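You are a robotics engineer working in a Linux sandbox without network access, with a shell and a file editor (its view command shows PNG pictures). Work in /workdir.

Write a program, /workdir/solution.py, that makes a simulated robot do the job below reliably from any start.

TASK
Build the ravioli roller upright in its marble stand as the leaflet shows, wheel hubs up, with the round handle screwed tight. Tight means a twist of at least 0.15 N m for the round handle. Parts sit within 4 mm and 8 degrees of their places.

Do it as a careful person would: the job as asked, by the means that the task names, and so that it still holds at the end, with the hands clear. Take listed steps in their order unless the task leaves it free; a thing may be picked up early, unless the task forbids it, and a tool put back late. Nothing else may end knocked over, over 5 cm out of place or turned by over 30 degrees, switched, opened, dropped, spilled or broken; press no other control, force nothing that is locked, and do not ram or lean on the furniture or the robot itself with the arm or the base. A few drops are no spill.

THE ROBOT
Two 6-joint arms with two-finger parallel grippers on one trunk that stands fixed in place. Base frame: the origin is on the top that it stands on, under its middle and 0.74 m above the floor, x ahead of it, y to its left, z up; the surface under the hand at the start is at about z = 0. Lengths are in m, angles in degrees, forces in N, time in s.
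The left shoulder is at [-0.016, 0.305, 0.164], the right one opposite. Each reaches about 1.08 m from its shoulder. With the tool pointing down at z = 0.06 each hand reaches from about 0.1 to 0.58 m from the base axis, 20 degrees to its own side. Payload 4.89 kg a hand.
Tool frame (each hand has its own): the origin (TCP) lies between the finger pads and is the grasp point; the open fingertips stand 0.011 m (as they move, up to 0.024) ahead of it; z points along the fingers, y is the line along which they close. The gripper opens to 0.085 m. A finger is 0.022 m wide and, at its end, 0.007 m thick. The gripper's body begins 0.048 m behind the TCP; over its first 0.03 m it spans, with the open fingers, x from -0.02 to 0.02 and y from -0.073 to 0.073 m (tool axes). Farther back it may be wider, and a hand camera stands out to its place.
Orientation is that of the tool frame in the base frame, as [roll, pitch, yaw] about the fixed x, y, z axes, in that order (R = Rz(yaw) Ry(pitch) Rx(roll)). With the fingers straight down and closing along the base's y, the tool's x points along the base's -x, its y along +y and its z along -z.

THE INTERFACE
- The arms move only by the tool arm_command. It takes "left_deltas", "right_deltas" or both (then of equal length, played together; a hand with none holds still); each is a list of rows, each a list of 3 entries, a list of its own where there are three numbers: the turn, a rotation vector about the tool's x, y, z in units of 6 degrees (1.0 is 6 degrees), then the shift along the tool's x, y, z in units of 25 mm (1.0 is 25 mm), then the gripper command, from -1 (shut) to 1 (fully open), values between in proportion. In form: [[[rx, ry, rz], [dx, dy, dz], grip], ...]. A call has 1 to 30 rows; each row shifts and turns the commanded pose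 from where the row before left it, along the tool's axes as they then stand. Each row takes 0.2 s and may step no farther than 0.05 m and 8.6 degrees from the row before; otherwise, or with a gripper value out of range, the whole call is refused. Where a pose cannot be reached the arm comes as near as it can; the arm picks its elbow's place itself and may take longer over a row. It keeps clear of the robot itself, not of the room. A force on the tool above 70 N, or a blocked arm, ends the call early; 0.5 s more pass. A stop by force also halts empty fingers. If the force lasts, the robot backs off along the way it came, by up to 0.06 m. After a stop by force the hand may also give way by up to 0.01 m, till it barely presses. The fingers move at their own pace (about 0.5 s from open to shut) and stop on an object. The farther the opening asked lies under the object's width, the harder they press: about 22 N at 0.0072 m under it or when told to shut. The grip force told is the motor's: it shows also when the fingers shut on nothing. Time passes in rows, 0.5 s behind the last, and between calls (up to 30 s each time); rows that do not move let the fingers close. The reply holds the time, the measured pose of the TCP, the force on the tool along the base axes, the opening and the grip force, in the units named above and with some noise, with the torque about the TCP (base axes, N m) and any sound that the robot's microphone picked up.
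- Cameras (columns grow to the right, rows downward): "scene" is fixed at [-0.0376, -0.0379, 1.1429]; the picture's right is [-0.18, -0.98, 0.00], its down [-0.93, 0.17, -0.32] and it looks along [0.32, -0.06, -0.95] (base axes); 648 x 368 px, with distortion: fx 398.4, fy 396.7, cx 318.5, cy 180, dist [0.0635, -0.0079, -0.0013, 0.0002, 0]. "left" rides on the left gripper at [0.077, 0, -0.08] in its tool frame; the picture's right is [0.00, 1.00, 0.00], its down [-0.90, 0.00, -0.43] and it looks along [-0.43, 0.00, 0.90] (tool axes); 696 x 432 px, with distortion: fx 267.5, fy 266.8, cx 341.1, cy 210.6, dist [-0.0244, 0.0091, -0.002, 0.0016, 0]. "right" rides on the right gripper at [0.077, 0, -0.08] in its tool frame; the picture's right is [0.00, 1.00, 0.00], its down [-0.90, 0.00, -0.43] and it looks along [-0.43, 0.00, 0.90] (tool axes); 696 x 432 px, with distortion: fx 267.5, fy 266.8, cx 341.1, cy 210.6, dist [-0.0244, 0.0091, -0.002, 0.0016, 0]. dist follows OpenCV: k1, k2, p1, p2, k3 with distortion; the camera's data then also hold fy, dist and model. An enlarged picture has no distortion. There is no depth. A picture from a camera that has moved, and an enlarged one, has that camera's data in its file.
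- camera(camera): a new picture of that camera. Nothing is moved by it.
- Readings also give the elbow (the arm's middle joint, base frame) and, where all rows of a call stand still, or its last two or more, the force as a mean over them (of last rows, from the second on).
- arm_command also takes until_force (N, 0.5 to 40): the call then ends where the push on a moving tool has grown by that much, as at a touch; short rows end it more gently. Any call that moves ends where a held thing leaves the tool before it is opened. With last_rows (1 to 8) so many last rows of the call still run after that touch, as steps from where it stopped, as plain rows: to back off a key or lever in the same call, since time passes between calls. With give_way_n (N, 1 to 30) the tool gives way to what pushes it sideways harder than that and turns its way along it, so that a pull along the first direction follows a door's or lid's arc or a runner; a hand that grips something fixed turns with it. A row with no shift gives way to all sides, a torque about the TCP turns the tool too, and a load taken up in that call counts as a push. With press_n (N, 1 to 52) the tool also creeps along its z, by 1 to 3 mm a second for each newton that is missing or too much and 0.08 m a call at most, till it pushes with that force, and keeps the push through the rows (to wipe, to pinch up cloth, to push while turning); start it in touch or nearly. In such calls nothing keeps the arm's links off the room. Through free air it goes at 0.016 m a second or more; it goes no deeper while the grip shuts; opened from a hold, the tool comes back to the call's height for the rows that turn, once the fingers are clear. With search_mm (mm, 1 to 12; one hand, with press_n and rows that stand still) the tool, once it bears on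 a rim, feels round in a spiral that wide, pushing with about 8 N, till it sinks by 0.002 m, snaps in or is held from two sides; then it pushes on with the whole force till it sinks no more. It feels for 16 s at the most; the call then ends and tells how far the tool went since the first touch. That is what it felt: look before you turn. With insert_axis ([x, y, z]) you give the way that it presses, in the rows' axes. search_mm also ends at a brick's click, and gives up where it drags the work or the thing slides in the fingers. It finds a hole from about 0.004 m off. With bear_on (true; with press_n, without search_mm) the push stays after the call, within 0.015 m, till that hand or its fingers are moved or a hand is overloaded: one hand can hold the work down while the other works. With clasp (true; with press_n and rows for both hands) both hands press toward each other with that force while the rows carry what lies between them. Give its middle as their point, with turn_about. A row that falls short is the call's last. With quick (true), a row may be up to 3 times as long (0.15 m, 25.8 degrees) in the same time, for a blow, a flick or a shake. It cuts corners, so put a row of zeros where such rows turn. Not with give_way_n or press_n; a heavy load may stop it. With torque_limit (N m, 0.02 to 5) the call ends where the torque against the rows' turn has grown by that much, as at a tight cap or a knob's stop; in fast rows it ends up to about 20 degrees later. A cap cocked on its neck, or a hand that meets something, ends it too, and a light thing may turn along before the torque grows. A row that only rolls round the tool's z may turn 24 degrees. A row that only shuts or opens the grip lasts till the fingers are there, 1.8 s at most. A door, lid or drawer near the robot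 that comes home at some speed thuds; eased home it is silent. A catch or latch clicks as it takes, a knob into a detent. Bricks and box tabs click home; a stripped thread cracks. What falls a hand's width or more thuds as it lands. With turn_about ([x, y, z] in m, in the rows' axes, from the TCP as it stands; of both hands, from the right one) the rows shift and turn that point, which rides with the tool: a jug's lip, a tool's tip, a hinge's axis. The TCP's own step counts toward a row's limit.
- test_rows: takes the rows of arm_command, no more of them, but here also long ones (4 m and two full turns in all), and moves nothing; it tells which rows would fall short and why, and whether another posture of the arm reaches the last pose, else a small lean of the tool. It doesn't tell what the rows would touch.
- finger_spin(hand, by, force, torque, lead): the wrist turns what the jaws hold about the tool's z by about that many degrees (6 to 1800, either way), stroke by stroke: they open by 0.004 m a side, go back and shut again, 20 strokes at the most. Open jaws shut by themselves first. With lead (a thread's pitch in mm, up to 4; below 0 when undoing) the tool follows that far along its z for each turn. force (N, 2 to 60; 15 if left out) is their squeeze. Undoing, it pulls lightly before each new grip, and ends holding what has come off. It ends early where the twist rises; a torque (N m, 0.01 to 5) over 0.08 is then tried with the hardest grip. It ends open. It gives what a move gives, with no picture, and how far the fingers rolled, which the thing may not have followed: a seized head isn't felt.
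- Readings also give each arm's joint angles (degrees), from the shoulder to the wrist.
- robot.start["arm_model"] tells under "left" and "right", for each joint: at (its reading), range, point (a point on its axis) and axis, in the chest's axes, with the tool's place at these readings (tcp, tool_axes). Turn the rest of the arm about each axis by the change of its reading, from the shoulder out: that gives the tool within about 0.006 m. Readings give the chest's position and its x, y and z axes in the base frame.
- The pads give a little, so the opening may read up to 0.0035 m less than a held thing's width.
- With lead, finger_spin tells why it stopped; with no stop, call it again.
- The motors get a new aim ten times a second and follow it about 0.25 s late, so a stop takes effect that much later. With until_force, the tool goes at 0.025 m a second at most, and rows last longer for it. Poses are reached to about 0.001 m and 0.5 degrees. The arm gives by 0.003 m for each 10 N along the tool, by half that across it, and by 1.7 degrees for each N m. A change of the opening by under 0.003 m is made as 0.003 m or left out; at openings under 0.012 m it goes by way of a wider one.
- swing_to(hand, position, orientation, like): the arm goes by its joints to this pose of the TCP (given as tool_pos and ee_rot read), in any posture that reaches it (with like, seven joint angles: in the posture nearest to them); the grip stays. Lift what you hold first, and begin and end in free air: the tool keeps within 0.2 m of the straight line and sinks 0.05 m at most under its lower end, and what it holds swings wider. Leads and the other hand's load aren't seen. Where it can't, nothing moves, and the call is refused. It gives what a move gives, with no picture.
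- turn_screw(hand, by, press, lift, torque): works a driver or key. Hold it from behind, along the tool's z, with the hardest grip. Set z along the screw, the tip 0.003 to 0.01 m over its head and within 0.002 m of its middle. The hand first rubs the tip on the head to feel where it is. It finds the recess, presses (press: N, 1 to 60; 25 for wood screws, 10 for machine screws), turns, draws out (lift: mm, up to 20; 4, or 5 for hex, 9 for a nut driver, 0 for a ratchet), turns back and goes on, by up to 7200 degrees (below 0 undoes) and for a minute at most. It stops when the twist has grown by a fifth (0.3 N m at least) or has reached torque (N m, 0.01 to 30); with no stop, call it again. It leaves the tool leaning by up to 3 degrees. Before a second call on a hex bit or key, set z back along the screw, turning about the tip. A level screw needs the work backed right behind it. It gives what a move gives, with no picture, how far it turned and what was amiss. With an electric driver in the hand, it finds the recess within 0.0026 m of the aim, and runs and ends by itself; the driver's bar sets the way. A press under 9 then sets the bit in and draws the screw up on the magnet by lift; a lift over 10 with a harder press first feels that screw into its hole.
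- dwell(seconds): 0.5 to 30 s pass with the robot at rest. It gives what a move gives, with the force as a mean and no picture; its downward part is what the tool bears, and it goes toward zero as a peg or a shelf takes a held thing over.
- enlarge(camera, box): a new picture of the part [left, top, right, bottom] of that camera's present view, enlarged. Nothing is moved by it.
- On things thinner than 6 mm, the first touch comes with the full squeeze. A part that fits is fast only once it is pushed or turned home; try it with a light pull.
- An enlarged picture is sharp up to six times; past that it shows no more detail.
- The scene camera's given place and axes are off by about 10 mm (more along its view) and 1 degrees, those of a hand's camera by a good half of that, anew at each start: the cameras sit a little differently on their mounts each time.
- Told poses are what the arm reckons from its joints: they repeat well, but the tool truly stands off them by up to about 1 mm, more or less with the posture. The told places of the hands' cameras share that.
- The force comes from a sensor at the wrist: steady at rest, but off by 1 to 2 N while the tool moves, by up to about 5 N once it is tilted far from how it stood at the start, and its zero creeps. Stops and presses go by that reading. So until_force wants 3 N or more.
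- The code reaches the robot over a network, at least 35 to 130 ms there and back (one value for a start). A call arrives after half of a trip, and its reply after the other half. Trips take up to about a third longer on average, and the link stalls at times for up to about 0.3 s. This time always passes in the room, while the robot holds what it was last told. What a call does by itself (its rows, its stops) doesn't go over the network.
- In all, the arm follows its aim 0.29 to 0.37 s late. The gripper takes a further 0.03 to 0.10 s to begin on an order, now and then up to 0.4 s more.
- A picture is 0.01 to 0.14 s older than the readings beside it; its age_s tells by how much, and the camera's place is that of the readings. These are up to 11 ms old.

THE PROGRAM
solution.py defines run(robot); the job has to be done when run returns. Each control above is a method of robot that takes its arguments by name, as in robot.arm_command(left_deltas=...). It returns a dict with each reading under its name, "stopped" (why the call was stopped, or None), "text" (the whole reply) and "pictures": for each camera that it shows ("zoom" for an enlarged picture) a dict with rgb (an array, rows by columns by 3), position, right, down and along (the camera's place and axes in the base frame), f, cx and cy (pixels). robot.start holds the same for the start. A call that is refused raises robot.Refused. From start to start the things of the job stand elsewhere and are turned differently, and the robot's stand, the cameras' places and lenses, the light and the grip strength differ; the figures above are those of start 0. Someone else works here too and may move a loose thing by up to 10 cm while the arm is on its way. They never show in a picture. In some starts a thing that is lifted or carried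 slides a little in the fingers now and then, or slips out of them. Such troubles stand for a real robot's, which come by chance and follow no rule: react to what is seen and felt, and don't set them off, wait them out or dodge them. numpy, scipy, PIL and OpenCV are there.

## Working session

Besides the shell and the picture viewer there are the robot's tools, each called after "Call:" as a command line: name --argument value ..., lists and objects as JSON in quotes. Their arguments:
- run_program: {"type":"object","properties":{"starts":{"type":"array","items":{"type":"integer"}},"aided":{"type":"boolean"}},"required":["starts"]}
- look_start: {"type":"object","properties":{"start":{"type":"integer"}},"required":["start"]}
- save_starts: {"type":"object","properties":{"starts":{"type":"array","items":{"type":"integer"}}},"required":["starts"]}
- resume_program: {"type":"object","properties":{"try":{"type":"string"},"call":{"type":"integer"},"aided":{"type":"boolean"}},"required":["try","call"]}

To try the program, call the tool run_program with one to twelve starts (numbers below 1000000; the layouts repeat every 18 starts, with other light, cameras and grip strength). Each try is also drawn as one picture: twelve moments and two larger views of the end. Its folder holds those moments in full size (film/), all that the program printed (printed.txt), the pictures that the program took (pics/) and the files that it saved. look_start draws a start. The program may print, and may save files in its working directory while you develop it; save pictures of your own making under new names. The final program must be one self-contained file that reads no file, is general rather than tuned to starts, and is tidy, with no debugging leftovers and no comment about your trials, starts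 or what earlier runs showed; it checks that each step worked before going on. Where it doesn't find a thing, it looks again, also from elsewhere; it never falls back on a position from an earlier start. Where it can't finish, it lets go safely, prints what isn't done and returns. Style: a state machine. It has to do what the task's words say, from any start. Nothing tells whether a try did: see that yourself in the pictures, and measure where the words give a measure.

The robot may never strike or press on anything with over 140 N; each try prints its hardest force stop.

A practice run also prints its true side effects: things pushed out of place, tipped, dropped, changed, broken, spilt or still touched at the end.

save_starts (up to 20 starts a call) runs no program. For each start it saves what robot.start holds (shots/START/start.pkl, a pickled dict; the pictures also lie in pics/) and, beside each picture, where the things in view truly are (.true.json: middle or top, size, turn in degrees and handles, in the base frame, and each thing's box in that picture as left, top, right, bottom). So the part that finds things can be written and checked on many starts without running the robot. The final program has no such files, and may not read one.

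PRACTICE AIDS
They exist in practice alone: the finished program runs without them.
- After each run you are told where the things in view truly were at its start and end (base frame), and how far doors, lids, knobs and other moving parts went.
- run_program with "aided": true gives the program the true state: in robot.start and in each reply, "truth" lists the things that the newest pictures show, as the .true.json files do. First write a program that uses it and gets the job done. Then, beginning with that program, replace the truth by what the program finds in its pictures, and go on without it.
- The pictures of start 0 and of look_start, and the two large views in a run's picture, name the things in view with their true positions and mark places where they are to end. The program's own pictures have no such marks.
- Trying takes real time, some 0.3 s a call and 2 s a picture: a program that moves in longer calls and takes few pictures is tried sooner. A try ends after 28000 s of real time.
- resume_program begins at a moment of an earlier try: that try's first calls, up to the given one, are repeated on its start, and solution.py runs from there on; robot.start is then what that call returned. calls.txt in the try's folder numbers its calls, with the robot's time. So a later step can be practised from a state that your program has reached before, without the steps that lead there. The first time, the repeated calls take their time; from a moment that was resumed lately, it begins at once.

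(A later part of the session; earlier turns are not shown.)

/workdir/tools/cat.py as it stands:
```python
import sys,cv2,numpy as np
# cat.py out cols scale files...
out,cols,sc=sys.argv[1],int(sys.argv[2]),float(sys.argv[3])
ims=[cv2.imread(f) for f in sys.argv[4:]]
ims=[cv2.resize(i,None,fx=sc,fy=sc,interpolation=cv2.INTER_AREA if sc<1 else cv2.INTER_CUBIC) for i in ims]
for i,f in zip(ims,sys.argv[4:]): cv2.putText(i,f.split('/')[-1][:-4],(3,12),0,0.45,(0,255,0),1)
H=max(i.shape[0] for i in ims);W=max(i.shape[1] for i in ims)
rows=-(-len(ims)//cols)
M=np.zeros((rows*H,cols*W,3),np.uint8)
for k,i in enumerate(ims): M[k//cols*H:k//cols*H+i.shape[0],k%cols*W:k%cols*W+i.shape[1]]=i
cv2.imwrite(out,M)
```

Call:
run_program --starts '[312,313,314,315,316,317,318,319,320,321,322,323]'

```text
start 312: the program ran to its end; ended at 785 s after 457 calls; force stops 0; side effects: none; picture: runs/042_start312/film.png
truly, at the start (base frame, m): marble stand middle [0.295, -0.1, 0.032], turned -90.0 degrees; axle middle [0.45, -0.22, 0.023], turned 83.0 degrees; fluted wheel middle [0.255, 0.025, 0.019], turned -90.0 degrees; long spacer middle [0.179, -0.293, 0.012], turned -88.0 degrees; fluted wheel middle [0.217, 0.133, 0.019], turned 64.0 degrees; short spacer middle [0.188, -0.121, 0.008], turned -103.0 degrees; fluted wheel middle [0.433, 0.002, 0.019], turned -140.0 degrees; short spacer middle [0.352, -0.273, 0.02], turned -115.0 degrees; fluted wheel middle [0.33, 0.154, 0.019], turned -39.0 degrees; long spacer middle [0.398, -0.32, 0.027], turned 177.0 degrees; fluted wheel middle [0.464, 0.12, 0.019], turned -123.0 degrees; round handle middle [0.317, -0.351, 0.025], turned -166.0 degrees; red tea towel middle [0.46, -0.623, 0.02], its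 own corners [[0.569, -0.547, 0.001], [0.517, -0.646, 0.001], [0.513, -0.658, 0.013], [0.374, -0.585, 0.006]], 22% lying open; ravioli roller leaflet middle [0.631, 0.187, 0.133], turned -90.0 degrees; green t-shirt middle [0.633, -0.24, 0.032], its own corners (two of the hem, then the upper outer ends) [[0.554, -0.245, 0.001], [0.626, -0.236, 0.001], [0.682, -0.339, 0.001], [0.578, -0.164, 0.001]], the middle of its top edge [0.717, -0.263, 0.005], 21% lying open; ravioli roller board middle [0.355, -0.1, 0.012], turned -90.0 degrees
truly, at the end (base frame, m): marble stand middle [0.295, -0.1, 0.032], turned -90.0 degrees; axle middle [0.295, -0.1, 0.144], turned -179.0 degrees; fluted wheel middle [0.295, -0.1, 0.174], turned -99.0 degrees; long spacer middle [0.295, -0.1, 0.225], turned 59.0 degrees; fluted wheel middle [0.294, -0.101, 0.102], turned 112.0 degrees; short spacer middle [0.294, -0.1, 0.189], turned -82.0 degrees; fluted wheel middle [0.295, -0.1, 0.203], turned -79.0 degrees; fluted wheel middle [0.295, -0.1, 0.145], turned -11.0 degrees; long spacer middle [0.294, -0.1, 0.124], turned 168.0 degrees; fluted wheel middle [0.295, -0.1, 0.246], turned -25.0 degrees; round handle middle [0.295, -0.1, 0.289], turned -39.0 degrees
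The roller is built and tight.

start 313: the program ran to its end; ended at 789 s after 490 calls; force stops 0; side effects: none; picture: runs/042_start313/film.png
truly, at the start (base frame, m): marble stand middle [0.252, -0.008, 0.032], turned -90.0 degrees; axle middle [0.408, -0.127, 0.023], turned 83.0 degrees; fluted wheel middle [0.189, 0.147, 0.019], turned -170.0 degrees; long spacer middle [0.134, 0.033, 0.015], turned -132.0 degrees; fluted wheel middle [0.154, 0.246, 0.016], turned 11.0 degrees; short spacer middle [0.171, -0.179, 0.02], turned 36.0 degrees; fluted wheel middle [0.283, 0.115, 0.019], turned 114.0 degrees; short spacer middle [0.311, -0.132, 0.02], turned -93.0 degrees; fluted wheel middle [0.325, 0.251, 0.019], turned -125.0 degrees; long spacer middle [0.404, 0.027, 0.027], turned -60.0 degrees; fluted wheel middle [0.421, 0.11, 0.019], turned -171.0 degrees; round handle middle [0.219, -0.257, 0.025], turned 126.0 degrees; green t-shirt middle [0.583, -0.141, 0.032], its own corners (two of the hem, then the upper outer ends) [[0.504, -0.145, 0.001], [0.576, -0.137, 0.001], [0.632, -0.239, 0.001], [0.528, -0.064, 0.001]], the middle of its top edge [0.667, -0.163, 0.005], 21% lying open; ravioli roller leaflet middle [0.58, 0.25, 0.133], turned -90.0 degrees
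truly, at the end (base frame, m): marble stand middle [0.253, -0.008, 0.032], turned -90.0 degrees; axle middle [0.253, -0.008, 0.144], turned -179.0 degrees; fluted wheel middle [0.253, -0.008, 0.145], turned -159.0 degrees; long spacer middle [0.253, -0.008, 0.225], turned -148.0 degrees; fluted wheel middle [0.253, -0.008, 0.246], turned 54.0 degrees; short spacer middle [0.253, -0.008, 0.16], turned 5.0 degrees; fluted wheel middle [0.253, -0.008, 0.174], turned 115.0 degrees; short spacer middle [0.253, -0.008, 0.189], turned -120.0 degrees; fluted wheel middle [0.253, -0.008, 0.102], turned -84.0 degrees; long spacer middle [0.252, -0.008, 0.124], turned -28.0 degrees; fluted wheel middle [0.253, -0.008, 0.203], turned -130.0 degrees; round handle middle [0.253, -0.008, 0.289], turned -62.0 degrees
Setback: the short spacer did not go in
Setback: the right arm did not get where it was sent (stopped in row 5 (right hand): the held thing left the tool; the commanded pose is now the measured one)
The roller is built and tight.

start 314: the program ran to its end; ended at 762 s after 488 calls; force stops 0; side effects: none; picture: runs/042_start314/film.png
truly, at the start (base frame, m): marble stand middle [0.295, 0.05, 0.032], turned -90.0 degrees; axle middle [0.45, -0.07, 0.023], turned 84.0 degrees; fluted wheel middle [0.126, 0.001, 0.007], turned -168.0 degrees; long spacer middle [0.168, -0.134, 0.015], turned 9.0 degrees; fluted wheel middle [0.223, 0.269, 0.019], turned -73.0 degrees; short spacer middle [0.211, -0.081, 0.02], turned -37.0 degrees; fluted wheel middle [0.311, 0.179, 0.019], turned 65.0 degrees; short spacer middle [0.287, -0.094, 0.02], turned -173.0 degrees; fluted wheel middle [0.419, 0.305, 0.019], turned -132.0 degrees;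 long spacer middle [0.499, -0.109, 0.027], turned 103.0 degrees; fluted wheel middle [0.462, 0.207, 0.019], turned -67.0 degrees; round handle middle [0.404, -0.199, 0.025], turned -124.0 degrees; ravioli roller leaflet middle [0.624, 0.272, 0.133], turned -88.0 degrees; green t-shirt middle [0.633, -0.09, 0.032], its own corners (two of the hem, then the upper outer ends) [[0.554, -0.095, 0.001], [0.626, -0.086, 0.001], [0.682, -0.189, 0.001], [0.578, -0.014, 0.001]], the middle of its top edge [0.717, -0.113, 0.005], 21% lying open; red tea towel middle [0.46, -0.473, 0.02], its own corners [[0.569, -0.397, 0.001], [0.516, -0.496, 0.001], [0.513, -0.508, 0.013], [0.374, -0.435, 0.006]], 22% lying open
truly, at the end (base frame, m): marble stand middle [0.295, 0.05, 0.032], turned -90.0 degrees; axle middle [0.295, 0.05, 0.144], turned -179.0 degrees; fluted wheel middle [0.295, 0.05, 0.174], turned -138.0 degrees; long spacer middle [0.295, 0.05, 0.124], turned 20.0 degrees; fluted wheel middle [0.295, 0.05, 0.102], turned -32.0 degrees; short spacer middle [0.295, 0.05, 0.189], turned -39.0 degrees; fluted wheel middle [0.295, 0.05, 0.145], turned 76.0 degrees; short spacer middle [0.295, 0.05, 0.16], turned -174.0 degrees; fluted wheel middle [0.295, 0.05, 0.203], turned -173.0 degrees; long spacer middle [0.295, 0.05, 0.225], turned 145.0 degrees; fluted wheel middle [0.295, 0.05, 0.246], turned -16.0 degrees; round handle middle [0.295, 0.05, 0.289], turned 60.0 degrees
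Setback: the left arm did not get where it was sent (stopped in row 6 (left hand): the held thing left the tool; the commanded pose is now the measured one)
The roller is built and tight.

start 315: the program ran to its end; ended at 720 s after 432 calls; force stops 0; side effects: none; picture: runs/042_start315/film.png
truly, at the start (base frame, m): marble stand middle [0.295, -0.1, 0.032], turned -90.0 degrees; axle middle [0.45, -0.22, 0.023], turned 83.0 degrees; fluted wheel middle [0.128, -0.126, 0.007], turned 104.0 degrees; long spacer middle [0.176, -0.267, 0.012], turned -92.0 degrees; fluted wheel middle [0.237, 0.114, 0.019], turned -81.0 degrees; short spacer middle [0.263, -0.216, 0.02], turned -162.0 degrees; fluted wheel middle [0.331, 0.068, 0.019], turned -56.0 degrees; short spacer middle [0.393, -0.113, 0.02], turned -154.0 degrees; fluted wheel middle [0.33, 0.154, 0.019], turned -39.0 degrees; long spacer middle [0.394, -0.247, 0.027], turned 34.0 degrees; fluted wheel middle [0.47, -0.002, 0.019], turned 65.0 degrees; round handle middle [0.36, -0.355, 0.047], turned -90.0 degrees; ravioli roller leaflet middle [0.63, 0.15, 0.133], turned -90.0 degrees; red tea towel middle [0.46, -0.623, 0.02], its own corners [[0.569, -0.547, 0.001], [0.517, -0.646, 0.001], [0.513, -0.658, 0.013], [0.374, -0.585, 0.006]], 22% lying open; ravioli roller board middle [0.355, -0.1, 0.012], turned -90.0 degrees; green t-shirt middle [0.633, -0.24, 0.032], its own corners (two of the hem, then the upper outer ends) [[0.554, -0.245, 0.001], [0.626, -0.236, 0.001], [0.682, -0.339, 0.001], [0.578, -0.164, 0.001]], the middle of its top edge [0.717, -0.263, 0.005], 21% lying open
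truly, at the end (base frame, m): marble stand middle [0.295, -0.1, 0.032], turned -90.0 degrees; axle middle [0.295, -0.099, 0.144], turned -179.0 degrees; fluted wheel middle [0.296, -0.099, 0.246], turned 128.0 degrees; long spacer middle [0.296, -0.099, 0.225], turned 12.0 degrees; fluted wheel middle [0.295, -0.1, 0.145], turned -60.0 degrees; fluted wheel middle [0.296, -0.099, 0.174], turned -24.0 degrees; short spacer middle [0.295, -0.1, 0.189], turned -133.0 degrees; fluted wheel middle [0.295, -0.099, 0.102], turned -8.0 degrees; long spacer middle [0.296, -0.1, 0.124], turned 46.0 degrees; fluted wheel middle [0.295, -0.1, 0.203], turned 26.0 degrees; round handle middle [0.295, -0.099, 0.29], turned -46.0 degrees
The roller is built and tight.

start 316: the program ran to its end; ended at 820 s after 491 calls; force stops 0; side effects: none; picture: runs/042_start316/film.png
truly, at the start (base frame, m): marble stand middle [0.302, -0.005, 0.032], turned -178.0 degrees; axle middle [0.45, -0.17, 0.023], turned 84.0 degrees; fluted wheel middle [0.078, -0.065, 0.007], turned 175.0 degrees; long spacer middle [0.23, -0.253, 0.027], turned 69.0 degrees; fluted wheel middle [0.255, 0.161, 0.019], turned -73.0 degrees; short spacer middle [0.165, -0.248, 0.008], turned 46.0 degrees; fluted wheel middle [0.331, 0.118, 0.019], turned -56.0 degrees; short spacer middle [0.473, -0.012, 0.02], turned -101.0 degrees; fluted wheel middle [0.33, 0.204, 0.019], turned -39.0 degrees; long spacer middle [0.41, -0.07, 0.027], turned -61.0 degrees; fluted wheel middle [0.428, 0.095, 0.019], turned -5.0 degrees; round handle middle [0.267, -0.302, 0.025], turned 63.0 degrees; ravioli roller leaflet middle [0.63, 0.2, 0.133], turned -90.0 degrees; green t-shirt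 middle [0.633, -0.191, 0.032], its own corners (two of the hem, then the upper outer ends) [[0.554, -0.195, 0.001], [0.626, -0.187, 0.001], [0.682, -0.289, 0.001], [0.578, -0.114, 0.001]], the middle of its top edge [0.717, -0.213, 0.005], 21% lying open; red tea towel middle [0.46, -0.573, 0.02], its own corners [[0.569, -0.497, 0.001], [0.516, -0.596, 0.001], [0.513, -0.608, 0.013], [0.373, -0.535, 0.006]], 22% lying open; ravioli roller board middle [0.355, -0.05, 0.012], turned -90.0 degrees
truly, at the end (base frame, m): marble stand middle [0.302, -0.005, 0.032], turned -178.0 degrees; axle middle [0.302, -0.005, 0.144], turned -176.0 degrees; fluted wheel middle [0.301, -0.004, 0.203], turned -160.0 degrees; long spacer middle [0.302, -0.005, 0.124], turned 7.0 degrees; fluted wheel middle [0.302, -0.004, 0.102], turned -46.0 degrees; short spacer middle [0.302, -0.004, 0.16], turned -18.0 degrees; fluted wheel middle [0.302, -0.005, 0.174], turned -45.0 degrees; short spacer middle [0.302, -0.004, 0.189], turned -160.0 degrees; fluted wheel middle [0.302, -0.005, 0.145], turned -6.0 degrees; long spacer middle [0.302, -0.004, 0.225], turned -36.0 degrees; fluted wheel middle [0.302, -0.004, 0.246], turned 30.0 degrees; round handle middle [0.302, -0.005, 0.29], turned 54.0 degrees
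The roller is built and tight.

start 317: the program ran to its end; ended at 820 s after 484 calls; force stops 0; side effects: none; picture: runs/042_start317/film.png
truly, at the start (base frame, m): marble stand middle [0.195, 0.05, 0.032], turned -90.0 degrees; axle middle [0.35, -0.07, 0.023], turned 83.0 degrees; fluted wheel middle [0.01, 0.187, 0.007], turned 152.0 degrees; long spacer middle [0.084, -0.044, 0.015], turned -116.0 degrees; short spacer middle [0.062, 0.075, 0.008], turned 49.0 degrees; fluted wheel middle [0.231, 0.218, 0.019], turned -56.0 degrees; short spacer middle [0.425, -0.077, 0.012], turned -85.0 degrees; fluted wheel middle [0.23, 0.304, 0.019], turned -39.0 degrees; long spacer middle [0.191, -0.157, 0.027], turned 126.0 degrees; fluted wheel middle [0.327, 0.099, 0.019], turned -100.0 degrees; round handle middle [0.074, -0.183, 0.013], turned -170.0 degrees; ravioli roller leaflet middle [0.53, 0.3, 0.133], turned -90.0 degrees; green t-shirt middle [0.533, -0.091, 0.032], its own corners (two of the hem, then the upper outer ends) [[0.454, -0.095, 0.001], [0.526, -0.087, 0.001], [0.582, -0.189, 0.001], [0.478, -0.014, 0.001]], the middle of its top edge [0.617, -0.113, 0.005], 21% lying open
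truly, at the end (base frame, m): marble stand middle [0.195, 0.05, 0.032], turned -90.0 degrees; axle middle [0.195, 0.05, 0.144], turned -179.0 degrees; fluted wheel middle [0.195, 0.05, 0.174], turned 177.0 degrees; long spacer middle [0.195, 0.05, 0.225], turned -115.0 degrees; fluted wheel middle [0.196, 0.05, 0.246], turned 15.0 degrees; fluted wheel middle [0.195, 0.049, 0.102], turned -34.0 degrees; short spacer middle [0.196, 0.05, 0.16], turned -78.0 degrees; fluted wheel middle [0.195, 0.05, 0.145], turned -9.0 degrees; fluted wheel middle [0.196, 0.05, 0.203], turned -99.0 degrees; round handle middle [0.195, 0.05, 0.289], turned 12.0 degrees
The roller is built and tight.

start 318: the program ran to its end; ended at 821 s after 515 calls; force stops 0; side effects: none; picture: runs/042_start318/film.png
truly, at the start (base frame, m): marble stand middle [0.195, 0.0, 0.032], turned -90.0 degrees; axle middle [0.35, -0.12, 0.023], turned 83.0 degrees; fluted wheel middle [0.035, 0.182, 0.007], turned 1.0 degrees; long spacer middle [0.128, -0.168, 0.027], turned -109.0 degrees; fluted wheel middle [0.155, 0.211, 0.019], turned -73.0 degrees; short spacer middle [0.081, -0.123, 0.012], turned 100.0 degrees; fluted wheel middle [0.345, 0.209, 0.019], turned -100.0 degrees; short spacer middle [0.312, -0.028, 0.02], turned -171.0 degrees; fluted wheel middle [0.23, 0.254, 0.019], turned -39.0 degrees; long spacer middle [0.402, -0.069, 0.027], turned 161.0 degrees; fluted wheel middle [0.33, 0.082, 0.019], turned -53.0 degrees; round handle middle [0.083, -0.207, 0.019], turned 115.0 degrees; ravioli roller leaflet middle [0.523, 0.227, 0.133], turned -91.0 degrees; green t-shirt middle [0.533, -0.141, 0.032], its own corners (two of the hem, then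 the upper outer ends) [[0.454, -0.145, 0.001], [0.526, -0.137, 0.001], [0.582, -0.239, 0.001], [0.478, -0.064, 0.001]], the middle of its top edge [0.617, -0.163, 0.005], 21% lying open; ravioli roller board middle [0.255, 0.0, 0.012], turned -90.0 degrees; red tea towel middle [0.36, -0.523, 0.02], its own corners [[0.469, -0.447, 0.001], [0.416, -0.546, 0.001], [0.413, -0.558, 0.013], [0.273, -0.485, 0.006]], 22% lying open
truly, at the end (base frame, m): marble stand middle [0.195, 0.0, 0.032], turned -90.0 degrees; axle middle [0.195, 0.0, 0.144], turned 180.0 degrees; fluted wheel middle [0.194, 0.0, 0.246], turned 47.0 degrees; fluted wheel middle [0.194, 0.0, 0.145], turned -15.0 degrees; fluted wheel middle [0.195, 0.0, 0.174], turned -56.0 degrees; fluted wheel middle [0.195, -0.001, 0.102], turned -22.0 degrees; long spacer middle [0.194, 0.0, 0.225], turned -126.0 degrees; fluted wheel middle [0.194, 0.0, 0.203], turned -52.0 degrees; round handle middle [0.195, 0.0, 0.29], turned -108.0 degrees
Setback: the left arm did not get where it was sent (stopped in row 5 (left hand): the held thing left the tool; the commanded pose is now the measured one)
Setback: the left arm did not get where it was sent (stopped in row 6 (left hand): the held thing left the tool; the commanded pose is now the measured one)
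The roller is built and tight.

start 319: the program ran to its end; ended at 767 s after 462 calls; force stops 0; side effects: none; picture: runs/042_start319/film.png
truly, at the start (base frame, m): marble stand middle [0.245, -0.1, 0.032], turned -90.0 degrees; axle middle [0.4, -0.22, 0.023], turned 83.0 degrees; fluted wheel middle [0.205, 0.025, 0.019], turned -90.0 degrees; long spacer middle [0.125, -0.06, 0.015], turned 0.0 degrees; fluted wheel middle [0.188, 0.154, 0.019], turned 133.0 degrees; short spacer middle [0.217, -0.25, 0.02], turned -175.0 degrees; fluted wheel middle [0.281, 0.068, 0.019], turned -56.0 degrees; short spacer middle [0.362, -0.271, 0.02], turned -88.0 degrees; fluted wheel middle [0.374, 0.131, 0.019], turned -65.0 degrees; long spacer middle [0.344, -0.116, 0.027], turned 81.0 degrees; fluted wheel middle [0.375, 0.018, 0.019], turned 168.0 degrees; round handle middle [0.31, -0.355, 0.047], turned -90.0 degrees; ravioli roller leaflet middle [0.58, 0.15, 0.133], turned -90.0 degrees; green t-shirt middle [0.583, -0.241, 0.032], its own corners (two of the hem, then the upper outer ends) [[0.504, -0.245, 0.001], [0.576, -0.237, 0.001], [0.632, -0.339, 0.001], [0.528, -0.164, 0.001]], the middle of its top edge [0.667, -0.263, 0.005], 21% lying open; red tea towel middle [0.41, -0.623, 0.02], its own corners [[0.519, -0.547, 0.001], [0.466, -0.646, 0.001], [0.463, -0.658, 0.013], [0.323, -0.585, 0.006]], 22% lying open; ravioli roller board middle [0.305, -0.1, 0.012], turned -90.0 degrees
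truly, at the end (base frame, m): marble stand middle [0.245, -0.1, 0.032], turned -90.0 degrees; axle middle [0.245, -0.1, 0.144], turned -179.0 degrees; fluted wheel middle [0.245, -0.1, 0.203], turned -93.0 degrees; long spacer middle [0.245, -0.101, 0.124], turned -4.0 degrees; fluted wheel middle [0.245, -0.1, 0.102], turned -176.0 degrees; fluted wheel middle [0.245, -0.101, 0.145], turned -46.0 degrees; fluted wheel middle [0.245, -0.1, 0.174], turned -14.0 degrees; long spacer middle [0.245, -0.1, 0.225], turned 103.0 degrees; fluted wheel middle [0.245, -0.1, 0.246], turned -124.0 degrees; round handle middle [0.245, -0.1, 0.289], turned -89.0 degrees
Setback: the left arm did not get where it was sent (stopped in row 7 (left hand): the held thing left the tool; the commanded pose is now the measured one)
The roller is built and tight.

start 320: the program ran to its end; ended at 848 s after 527 calls; force stops 0; side effects: none; picture: runs/042_start320/film.png
truly, at the start (base frame, m): marble stand middle [0.195, -0.05, 0.032], turned -90.0 degrees; axle middle [0.35, -0.17, 0.023], turned 83.0 degrees; fluted wheel middle [0.112, 0.093, 0.019], turned 103.0 degrees; long spacer middle [0.061, -0.217, 0.015], turned 129.0 degrees; fluted wheel middle [0.101, 0.206, 0.018], turned -157.0 degrees; short spacer middle [0.119, -0.217, 0.02], turned 115.0 degrees; fluted wheel middle [0.22, 0.179, 0.019], turned 118.0 degrees; short spacer middle [0.397, -0.014, 0.02], turned -8.0 degrees; fluted wheel middle [0.334, 0.181, 0.019], turned -80.0 degrees; fluted wheel middle [0.359, 0.093, 0.019], turned 122.0 degrees; ravioli roller leaflet middle [0.53, 0.2, 0.133], turned -90.0 degrees; red tea towel middle [0.36, -0.573, 0.02], its own corners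 [[0.469, -0.497, 0.001], [0.417, -0.596, 0.001], [0.413, -0.608, 0.013], [0.274, -0.535, 0.006]], 22% lying open; green t-shirt middle [0.533, -0.19, 0.032], its own corners (two of the hem, then the upper outer ends) [[0.454, -0.195, 0.001], [0.526, -0.186, 0.001], [0.582, -0.289, 0.001], [0.478, -0.114, 0.001]], the middle of its top edge [0.617, -0.213, 0.005], 21% lying open
truly, at the end (base frame, m): marble stand middle [0.195, -0.05, 0.032], turned -90.0 degrees; axle middle [0.195, -0.05, 0.144], turned 180.0 degrees; fluted wheel middle [0.194, -0.05, 0.174], turned 120.0 degrees; long spacer middle [0.195, -0.049, 0.225], turned 107.0 degrees; fluted wheel middle [0.195, -0.05, 0.246], turned -109.0 degrees; fluted wheel middle [0.195, -0.049, 0.102], turned 164.0 degrees; short spacer middle [0.195, -0.049, 0.189], turned -88.0 degrees; fluted wheel middle [0.194, -0.05, 0.145], turned 10.0 degrees; long spacer middle [0.196, -0.05, 0.124], turned 44.0 degrees; fluted wheel middle [0.194, -0.05, 0.203], turned 152.0 degrees; round handle middle [0.195, -0.05, 0.289], turned 77.0 degrees
Setback: the short spacer is not where it was
Setback: the left arm did not get where it was sent (stopped in row 9 (left hand): the held thing left the tool; the commanded pose is now the measured one)
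The roller is built and tight.

start 321: the program ran to its end; ended at 738 s after 447 calls; force stops 0; side effects: none; picture: runs/042_start321/film.png
truly, at the start (base frame, m): marble stand middle [0.245, 0.0, 0.032], turned -90.0 degrees; axle middle [0.4, -0.12, 0.023], turned 83.0 degrees; fluted wheel middle [0.104, 0.119, 0.007], turned 65.0 degrees; long spacer middle [0.136, -0.03, 0.015], turned 63.0 degrees; fluted wheel middle [0.157, 0.237, 0.019], turned -117.0 degrees; short spacer middle [0.211, -0.119, 0.02], turned 68.0 degrees; fluted wheel middle [0.341, 0.158, 0.019], turned 46.0 degrees; short spacer middle [0.354, -0.011, 0.02], turned -85.0 degrees; fluted wheel middle [0.28, 0.254, 0.019], turned -39.0 degrees; long spacer middle [0.35, -0.165, 0.027], turned 60.0 degrees; fluted wheel middle [0.421, 0.067, 0.019], turned 34.0 degrees; round handle middle [0.167, -0.214, 0.025], turned 59.0 degrees; ravioli roller leaflet middle [0.577, 0.246, 0.133], turned -90.0 degrees; green t-shirt middle [0.583, -0.141, 0.032], its own corners (two of the hem, then the upper outer ends) [[0.504, -0.145, 0.001], [0.576, -0.137, 0.001], [0.632, -0.239, 0.001], [0.528, -0.064, 0.001]], the middle of its top edge [0.667, -0.163, 0.005], 21% lying open; red tea towel middle [0.41, -0.523, 0.02], its own corners [[0.519, -0.447, 0.001], [0.466, -0.546, 0.001], [0.463, -0.558, 0.013], [0.323, -0.485, 0.006]], 22% lying open; ravioli roller board middle [0.305, 0.0, 0.012], turned -90.0 degrees
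truly, at the end (base frame, m): marble stand middle [0.245, 0.0, 0.032], turned -90.0 degrees; axle middle [0.245, 0.0, 0.144], turned -179.0 degrees; fluted wheel middle [0.245, 0.0, 0.203], turned 57.0 degrees; long spacer middle [0.245, 0.0, 0.225], turned 74.0 degrees; fluted wheel middle [0.244, 0.001, 0.102], turned -45.0 degrees; fluted wheel middle [0.245, 0.0, 0.174], turned 28.0 degrees; fluted wheel middle [0.244, 0.0, 0.145], turned -4.0 degrees; fluted wheel middle [0.245, 0.0, 0.246], turned 67.0 degrees; round handle middle [0.245, 0.0, 0.29], turned -37.0 degrees
The roller is built and tight.

start 322: the program ran to its end; ended at 786 s after 467 calls; force stops 0; side effects: none; picture: runs/042_start322/film.png
truly, at the start (base frame, m): marble stand middle [0.316, 0.057, 0.032], turned 117.0 degrees; axle middle [0.45, -0.12, 0.023], turned 86.0 degrees; fluted wheel middle [0.143, 0.18, 0.007], turned -15.0 degrees; long spacer middle [0.283, -0.091, 0.027], turned 92.0 degrees; fluted wheel middle [0.255, 0.211, 0.019], turned -73.0 degrees; short spacer middle [0.181, -0.062, 0.012], turned 84.0 degrees; fluted wheel middle [0.445, 0.209, 0.019], turned -179.0 degrees; short spacer middle [0.328, -0.069, 0.02], turned 18.0 degrees; fluted wheel middle [0.33, 0.254, 0.019], turned -39.0 degrees; long spacer middle [0.379, -0.136, 0.027], turned 92.0 degrees; fluted wheel middle [0.461, 0.099, 0.019], turned -172.0 degrees; round handle middle [0.338, -0.233, 0.025], turned 176.0 degrees; ravioli roller leaflet middle [0.622, 0.214, 0.133], turned -91.0 degrees; green t-shirt middle [0.633, -0.141, 0.032], its own corners (two of the hem, then the upper outer ends) [[0.554, -0.145, 0.001], [0.626, -0.137, 0.001], [0.682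, -0.239, 0.001], [0.578, -0.064, 0.001]], the middle of its top edge [0.717, -0.163, 0.005], 21% lying open; ravioli roller board middle [0.355, 0.0, 0.012], turned -90.0 degrees; red tea towel middle [0.46, -0.523, 0.02], its own corners [[0.569, -0.447, 0.001], [0.516, -0.546, 0.001], [0.513, -0.558, 0.013], [0.373, -0.485, 0.006]], 22% lying open
truly, at the end (base frame, m): marble stand middle [0.316, 0.057, 0.032], turned 117.0 degrees; axle middle [0.316, 0.057, 0.144], turned -153.0 degrees; fluted wheel middle [0.316, 0.058, 0.102], turned -35.0 degrees; long spacer middle [0.316, 0.057, 0.225], turned 78.0 degrees; fluted wheel middle [0.316, 0.058, 0.174], turned -55.0 degrees; short spacer middle [0.316, 0.057, 0.189], turned -35.0 degrees; fluted wheel middle [0.317, 0.058, 0.203], turned 150.0 degrees; short spacer middle [0.316, 0.057, 0.16], turned 9.0 degrees; fluted wheel middle [0.316, 0.057, 0.145], turned -5.0 degrees; long spacer middle [0.317, 0.058, 0.124], turned 70.0 degrees; fluted wheel middle [0.317, 0.058, 0.246], turned -164.0 degrees; round handle middle [0.316, 0.057, 0.29], turned 9.0 degrees
The roller is built and tight.

start 323: the program ran to its end; ended at 768 s after 462 calls; force stops 0; side effects: none; picture: runs/042_start323/film.png
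truly, at the start (base frame, m): marble stand middle [0.195, -0.05, 0.032], turned -90.0 degrees; axle middle [0.35, -0.17, 0.023], turned 83.0 degrees; fluted wheel middle [0.133, 0.108, 0.019], turned 127.0 degrees; long spacer middle [0.123, -0.168, 0.027], turned -118.0 degrees; fluted wheel middle [0.13, 0.198, 0.019], turned 68.0 degrees; short spacer middle [0.077, -0.113, 0.008], turned -60.0 degrees; fluted wheel middle [0.231, 0.118, 0.019], turned -56.0 degrees; short spacer middle [0.279, -0.25, 0.02], turned -152.0 degrees; fluted wheel middle [0.357, 0.187, 0.019], turned -89.0 degrees; long spacer middle [0.261, -0.163, 0.027], turned -112.0 degrees; fluted wheel middle [0.313, 0.031, 0.019], turned -180.0 degrees; round handle middle [0.29, -0.304, 0.025], turned -117.0 degrees; ravioli roller leaflet middle [0.525, 0.199, 0.133], turned -91.0 degrees; green t-shirt middle [0.533, -0.19, 0.032], its own corners (two of the hem, then the upper outer ends) [[0.454, -0.195, 0.001], [0.526, -0.186, 0.001], [0.582, -0.289, 0.001], [0.478, -0.114, 0.001]], the middle of its top edge [0.617, -0.213, 0.005], 21% lying open; ravioli roller board middle [0.255, -0.05, 0.012], turned -90.0 degrees; red tea towel middle [0.36, -0.573, 0.02], its own corners [[0.469, -0.497, 0.001], [0.417, -0.596, 0.001], [0.413, -0.608, 0.013], [0.274, -0.535, 0.006]], 22% lying open
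truly, at the end (base frame, m): marble stand middle [0.195, -0.05, 0.032], turned -90.0 degrees; axle middle [0.195, -0.05, 0.144], turned 178.0 degrees; fluted wheel middle [0.195, -0.05, 0.174], turned 145.0 degrees; long spacer middle [0.195, -0.05, 0.225], turned -120.0 degrees; fluted wheel middle [0.195, -0.049, 0.102], turned 119.0 degrees; fluted wheel middle [0.194, -0.05, 0.145], turned -36.0 degrees; fluted wheel middle [0.195, -0.05, 0.203], turned -33.0 degrees; fluted wheel middle [0.195, -0.05, 0.246], turned -172.0 degrees; round handle middle [0.195, -0.05, 0.29], turned 86.0 degrees
The roller is built and tight.
```

```bash
cd /workdir && python3 tools/cat.py v/a.png 4 0.6 $(for d in runs/042_*; do ls $d/pics/*.png | tail -1; done); ls runs/042_start313; cat runs/042_start313/printed.txt
```

```text
calls.txt
film
film.png
pics
printed.txt
solution.py
Setback: the short spacer did not go in
Setback: the right arm did not get where it was sent (stopped in row 5 (right hand): the held thing left the tool; the commanded pose is now the measured one)
The roller is built and tight.
```

View /workdir/v/a.png

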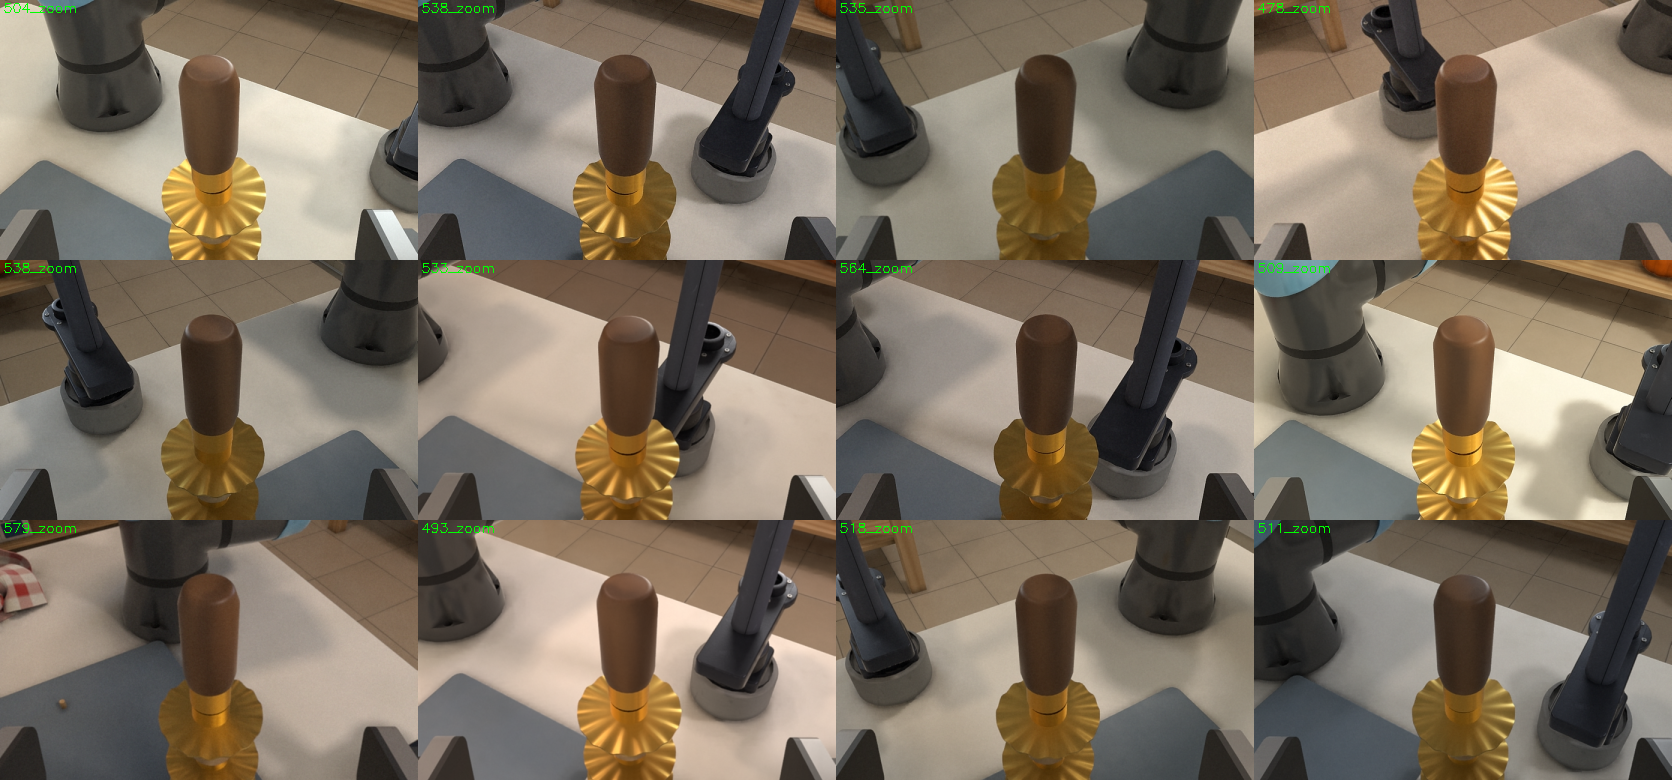

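View /workdir/runs/042_start318/film.png

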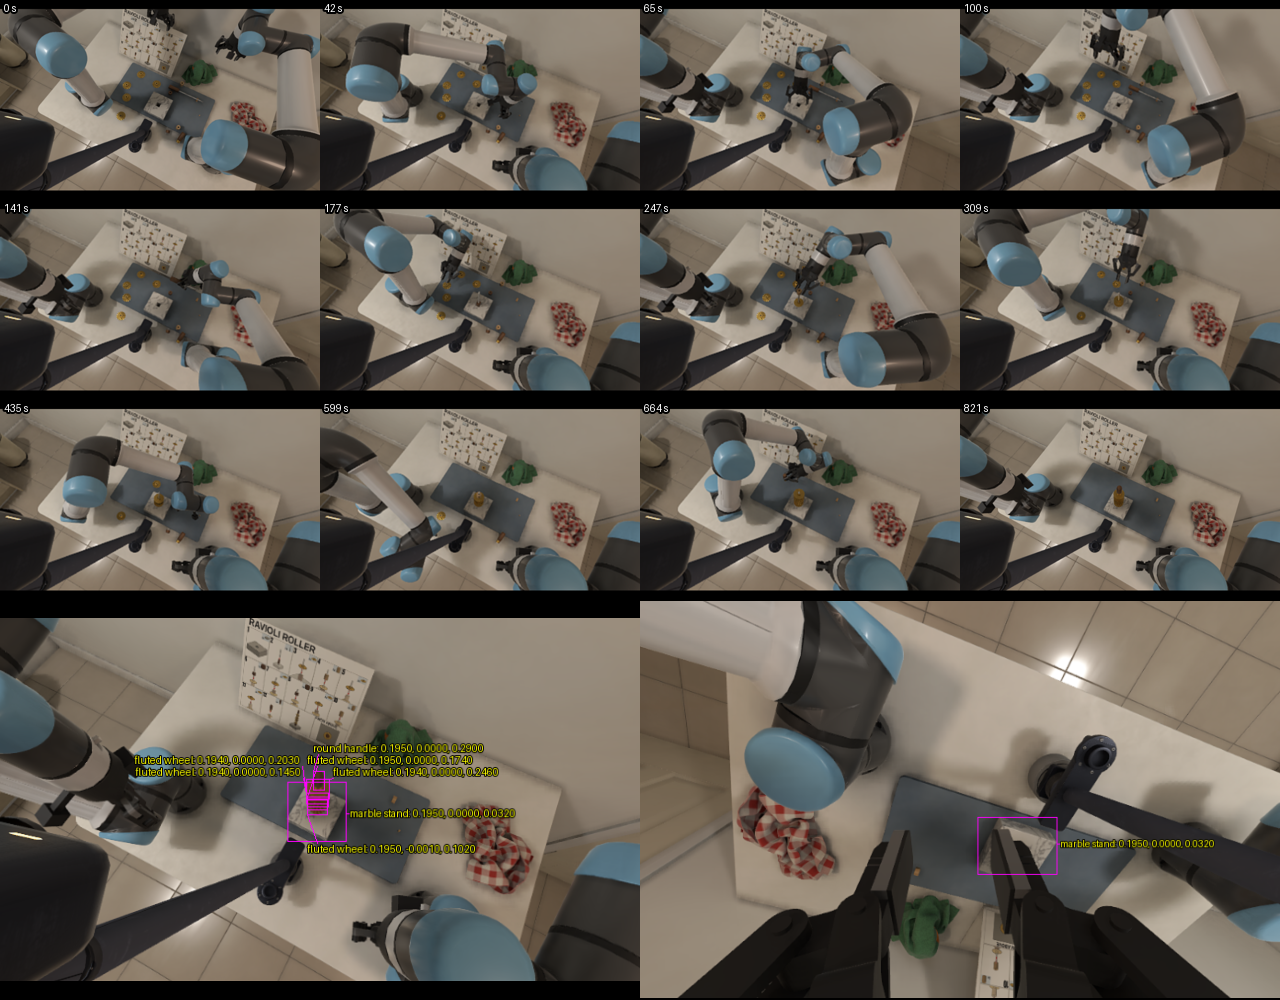

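```bash
cd /workdir && tail -25 runs/042_start318/calls.txt | cut -c1-260; ls runs/042_start318/film runs/042_start318/pics | head -40; grep -n "def tighten" -A48 solution.py
```

```text
491 681.9 s arm_command
492 682.8 s arm_command
493 683.7 s arm_command
494 684.6 s arm_command
495 685.6 s arm_command
496 687.3 s arm_command
497 690.4 s arm_command
498 691.2 s arm_command
499 691.3 s enlarge
500 691.5 s enlarge
501 692.9 s arm_command
502 694.0 s arm_command
503 695.8 s arm_command
504 760.4 s finger_spin
505 805.9 s finger_spin
506 806.8 s arm_command
507 808.5 s arm_command
508 809.4 s arm_command
509 813.3 s arm_command
510 814.4 s arm_command
511 815.7 s arm_command
512 815.8 s enlarge
513 816.8 s arm_command
514 817.9 s arm_command
515 821.1 s arm_command
runs/042_start318/film:
00_0s.png
01_42s.png
02_65s.png
03_100s.png
04_141s.png
05_177s.png
06_247s.png
07_309s.png
08_435s.png
09_599s.png
10_664s.png
11_821s.png

runs/042_start318/pics:
000_left.json
000_left.png
000_right.json
000_right.png
000_scene.json
000_scene.png
009_zoom.json
009_zoom.png
017_zoom.json
017_zoom.png
023_zoom.json
023_zoom.png
027_zoom.json
027_zoom.png
030_zoom.json
030_zoom.png
034_zoom.json
034_zoom.png
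038_zoom.json
038_zoom.png
045_zoom.json
045_zoom.png
050_zoom.json
050_zoom.png
053_zoom.json
1900:    def tighten(self):
1901-        arm = self.arm
1902-        for _ in range(3):
1903-            reply = arm.call("finger_spin", hand=arm.hand, by=1440, force=25, torque=TIGHTENING_TORQUE,
1904-                             lead=THREAD_PITCH_MM)
1905-            self.tight = "torque" in (reply["stopped"] or "")
1906-            if self.tight:
1907-                break
1908-        self.let_go()
1909-        return State.CHECK_SEAT
1910-
1911-    def check_seat(self):
1912-        """Looks from the side whether the part that is due sits in its place."""
1913-        scene, arm = self.scene, self.arm
1914-        part, found = Part(self.due, scene.seat()), None
1915-        scene.unchecked = [part]
1916-        for joints in side_postures(arm, part)[self.setbacks % 3:][:3]:
1917-            arm.travel(joints)
1918-            arm.grip(FULL_OPENING)
1919-            pose = locate_on_rod(arm.look(part.middle, 0.06, [part, *scene.built[:1]]), part)
1920-            if pose and abs(pose.p[2] - part.pose.p[2]) < SEEN_PLAY and (self.tight or part.kind != "handle"):
1921-                self.count_built()
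1922-                return self.next_state()
1923-            found = pose or found
1924-        if found and part.kind == "handle":
1925-            self.note_setback("the round handle is on the rod, but not tight in its place")
1926-            part.pose = found
1927-            return State.UNSCREW
1928-        scene.unchecked = []
1929-        return self.next_state()
1930-
1931-    def unscrew(self):
1932-        """Takes the handle off the rod, so that it can be set on anew."""
1933-        part = self.scene.unchecked[0]
1934-        picks = find_picks(self.arms, part, building_grips(part))
1935-        if not picks:
1936-            raise Setback("the round handle can't be taken off the rod")
1937-        self.pick, self.spot, self.tight = picks[0], None, False
1938-        arm = self.arm = self.pick.arm
1939-        arm.grip(self.pick.grip.width + FINGER_PLAY)
1940-        arm.travel(self.pick.joints)
1941-        self.place = Place(part.pose, UP * APPROACH, self.pick.joints, 0)
1942-        arm.settle(self.pick.tool.shifted(UP * 0.035))
1943-        arm.feel(self.pick.tool)
1944-        for _ in range(4):
1945-            reply = arm.call("finger_spin", hand=arm.hand, by=-1440, force=40, lead=-THREAD_PITCH_MM)
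1946-            if "come off" in (reply["stopped"] or ""):
1947-                arm.held, arm.in_hand, arm.asked_opening = part, self.pick.grip.in_hand, 0
1948-                self.scene.unchecked = []
```

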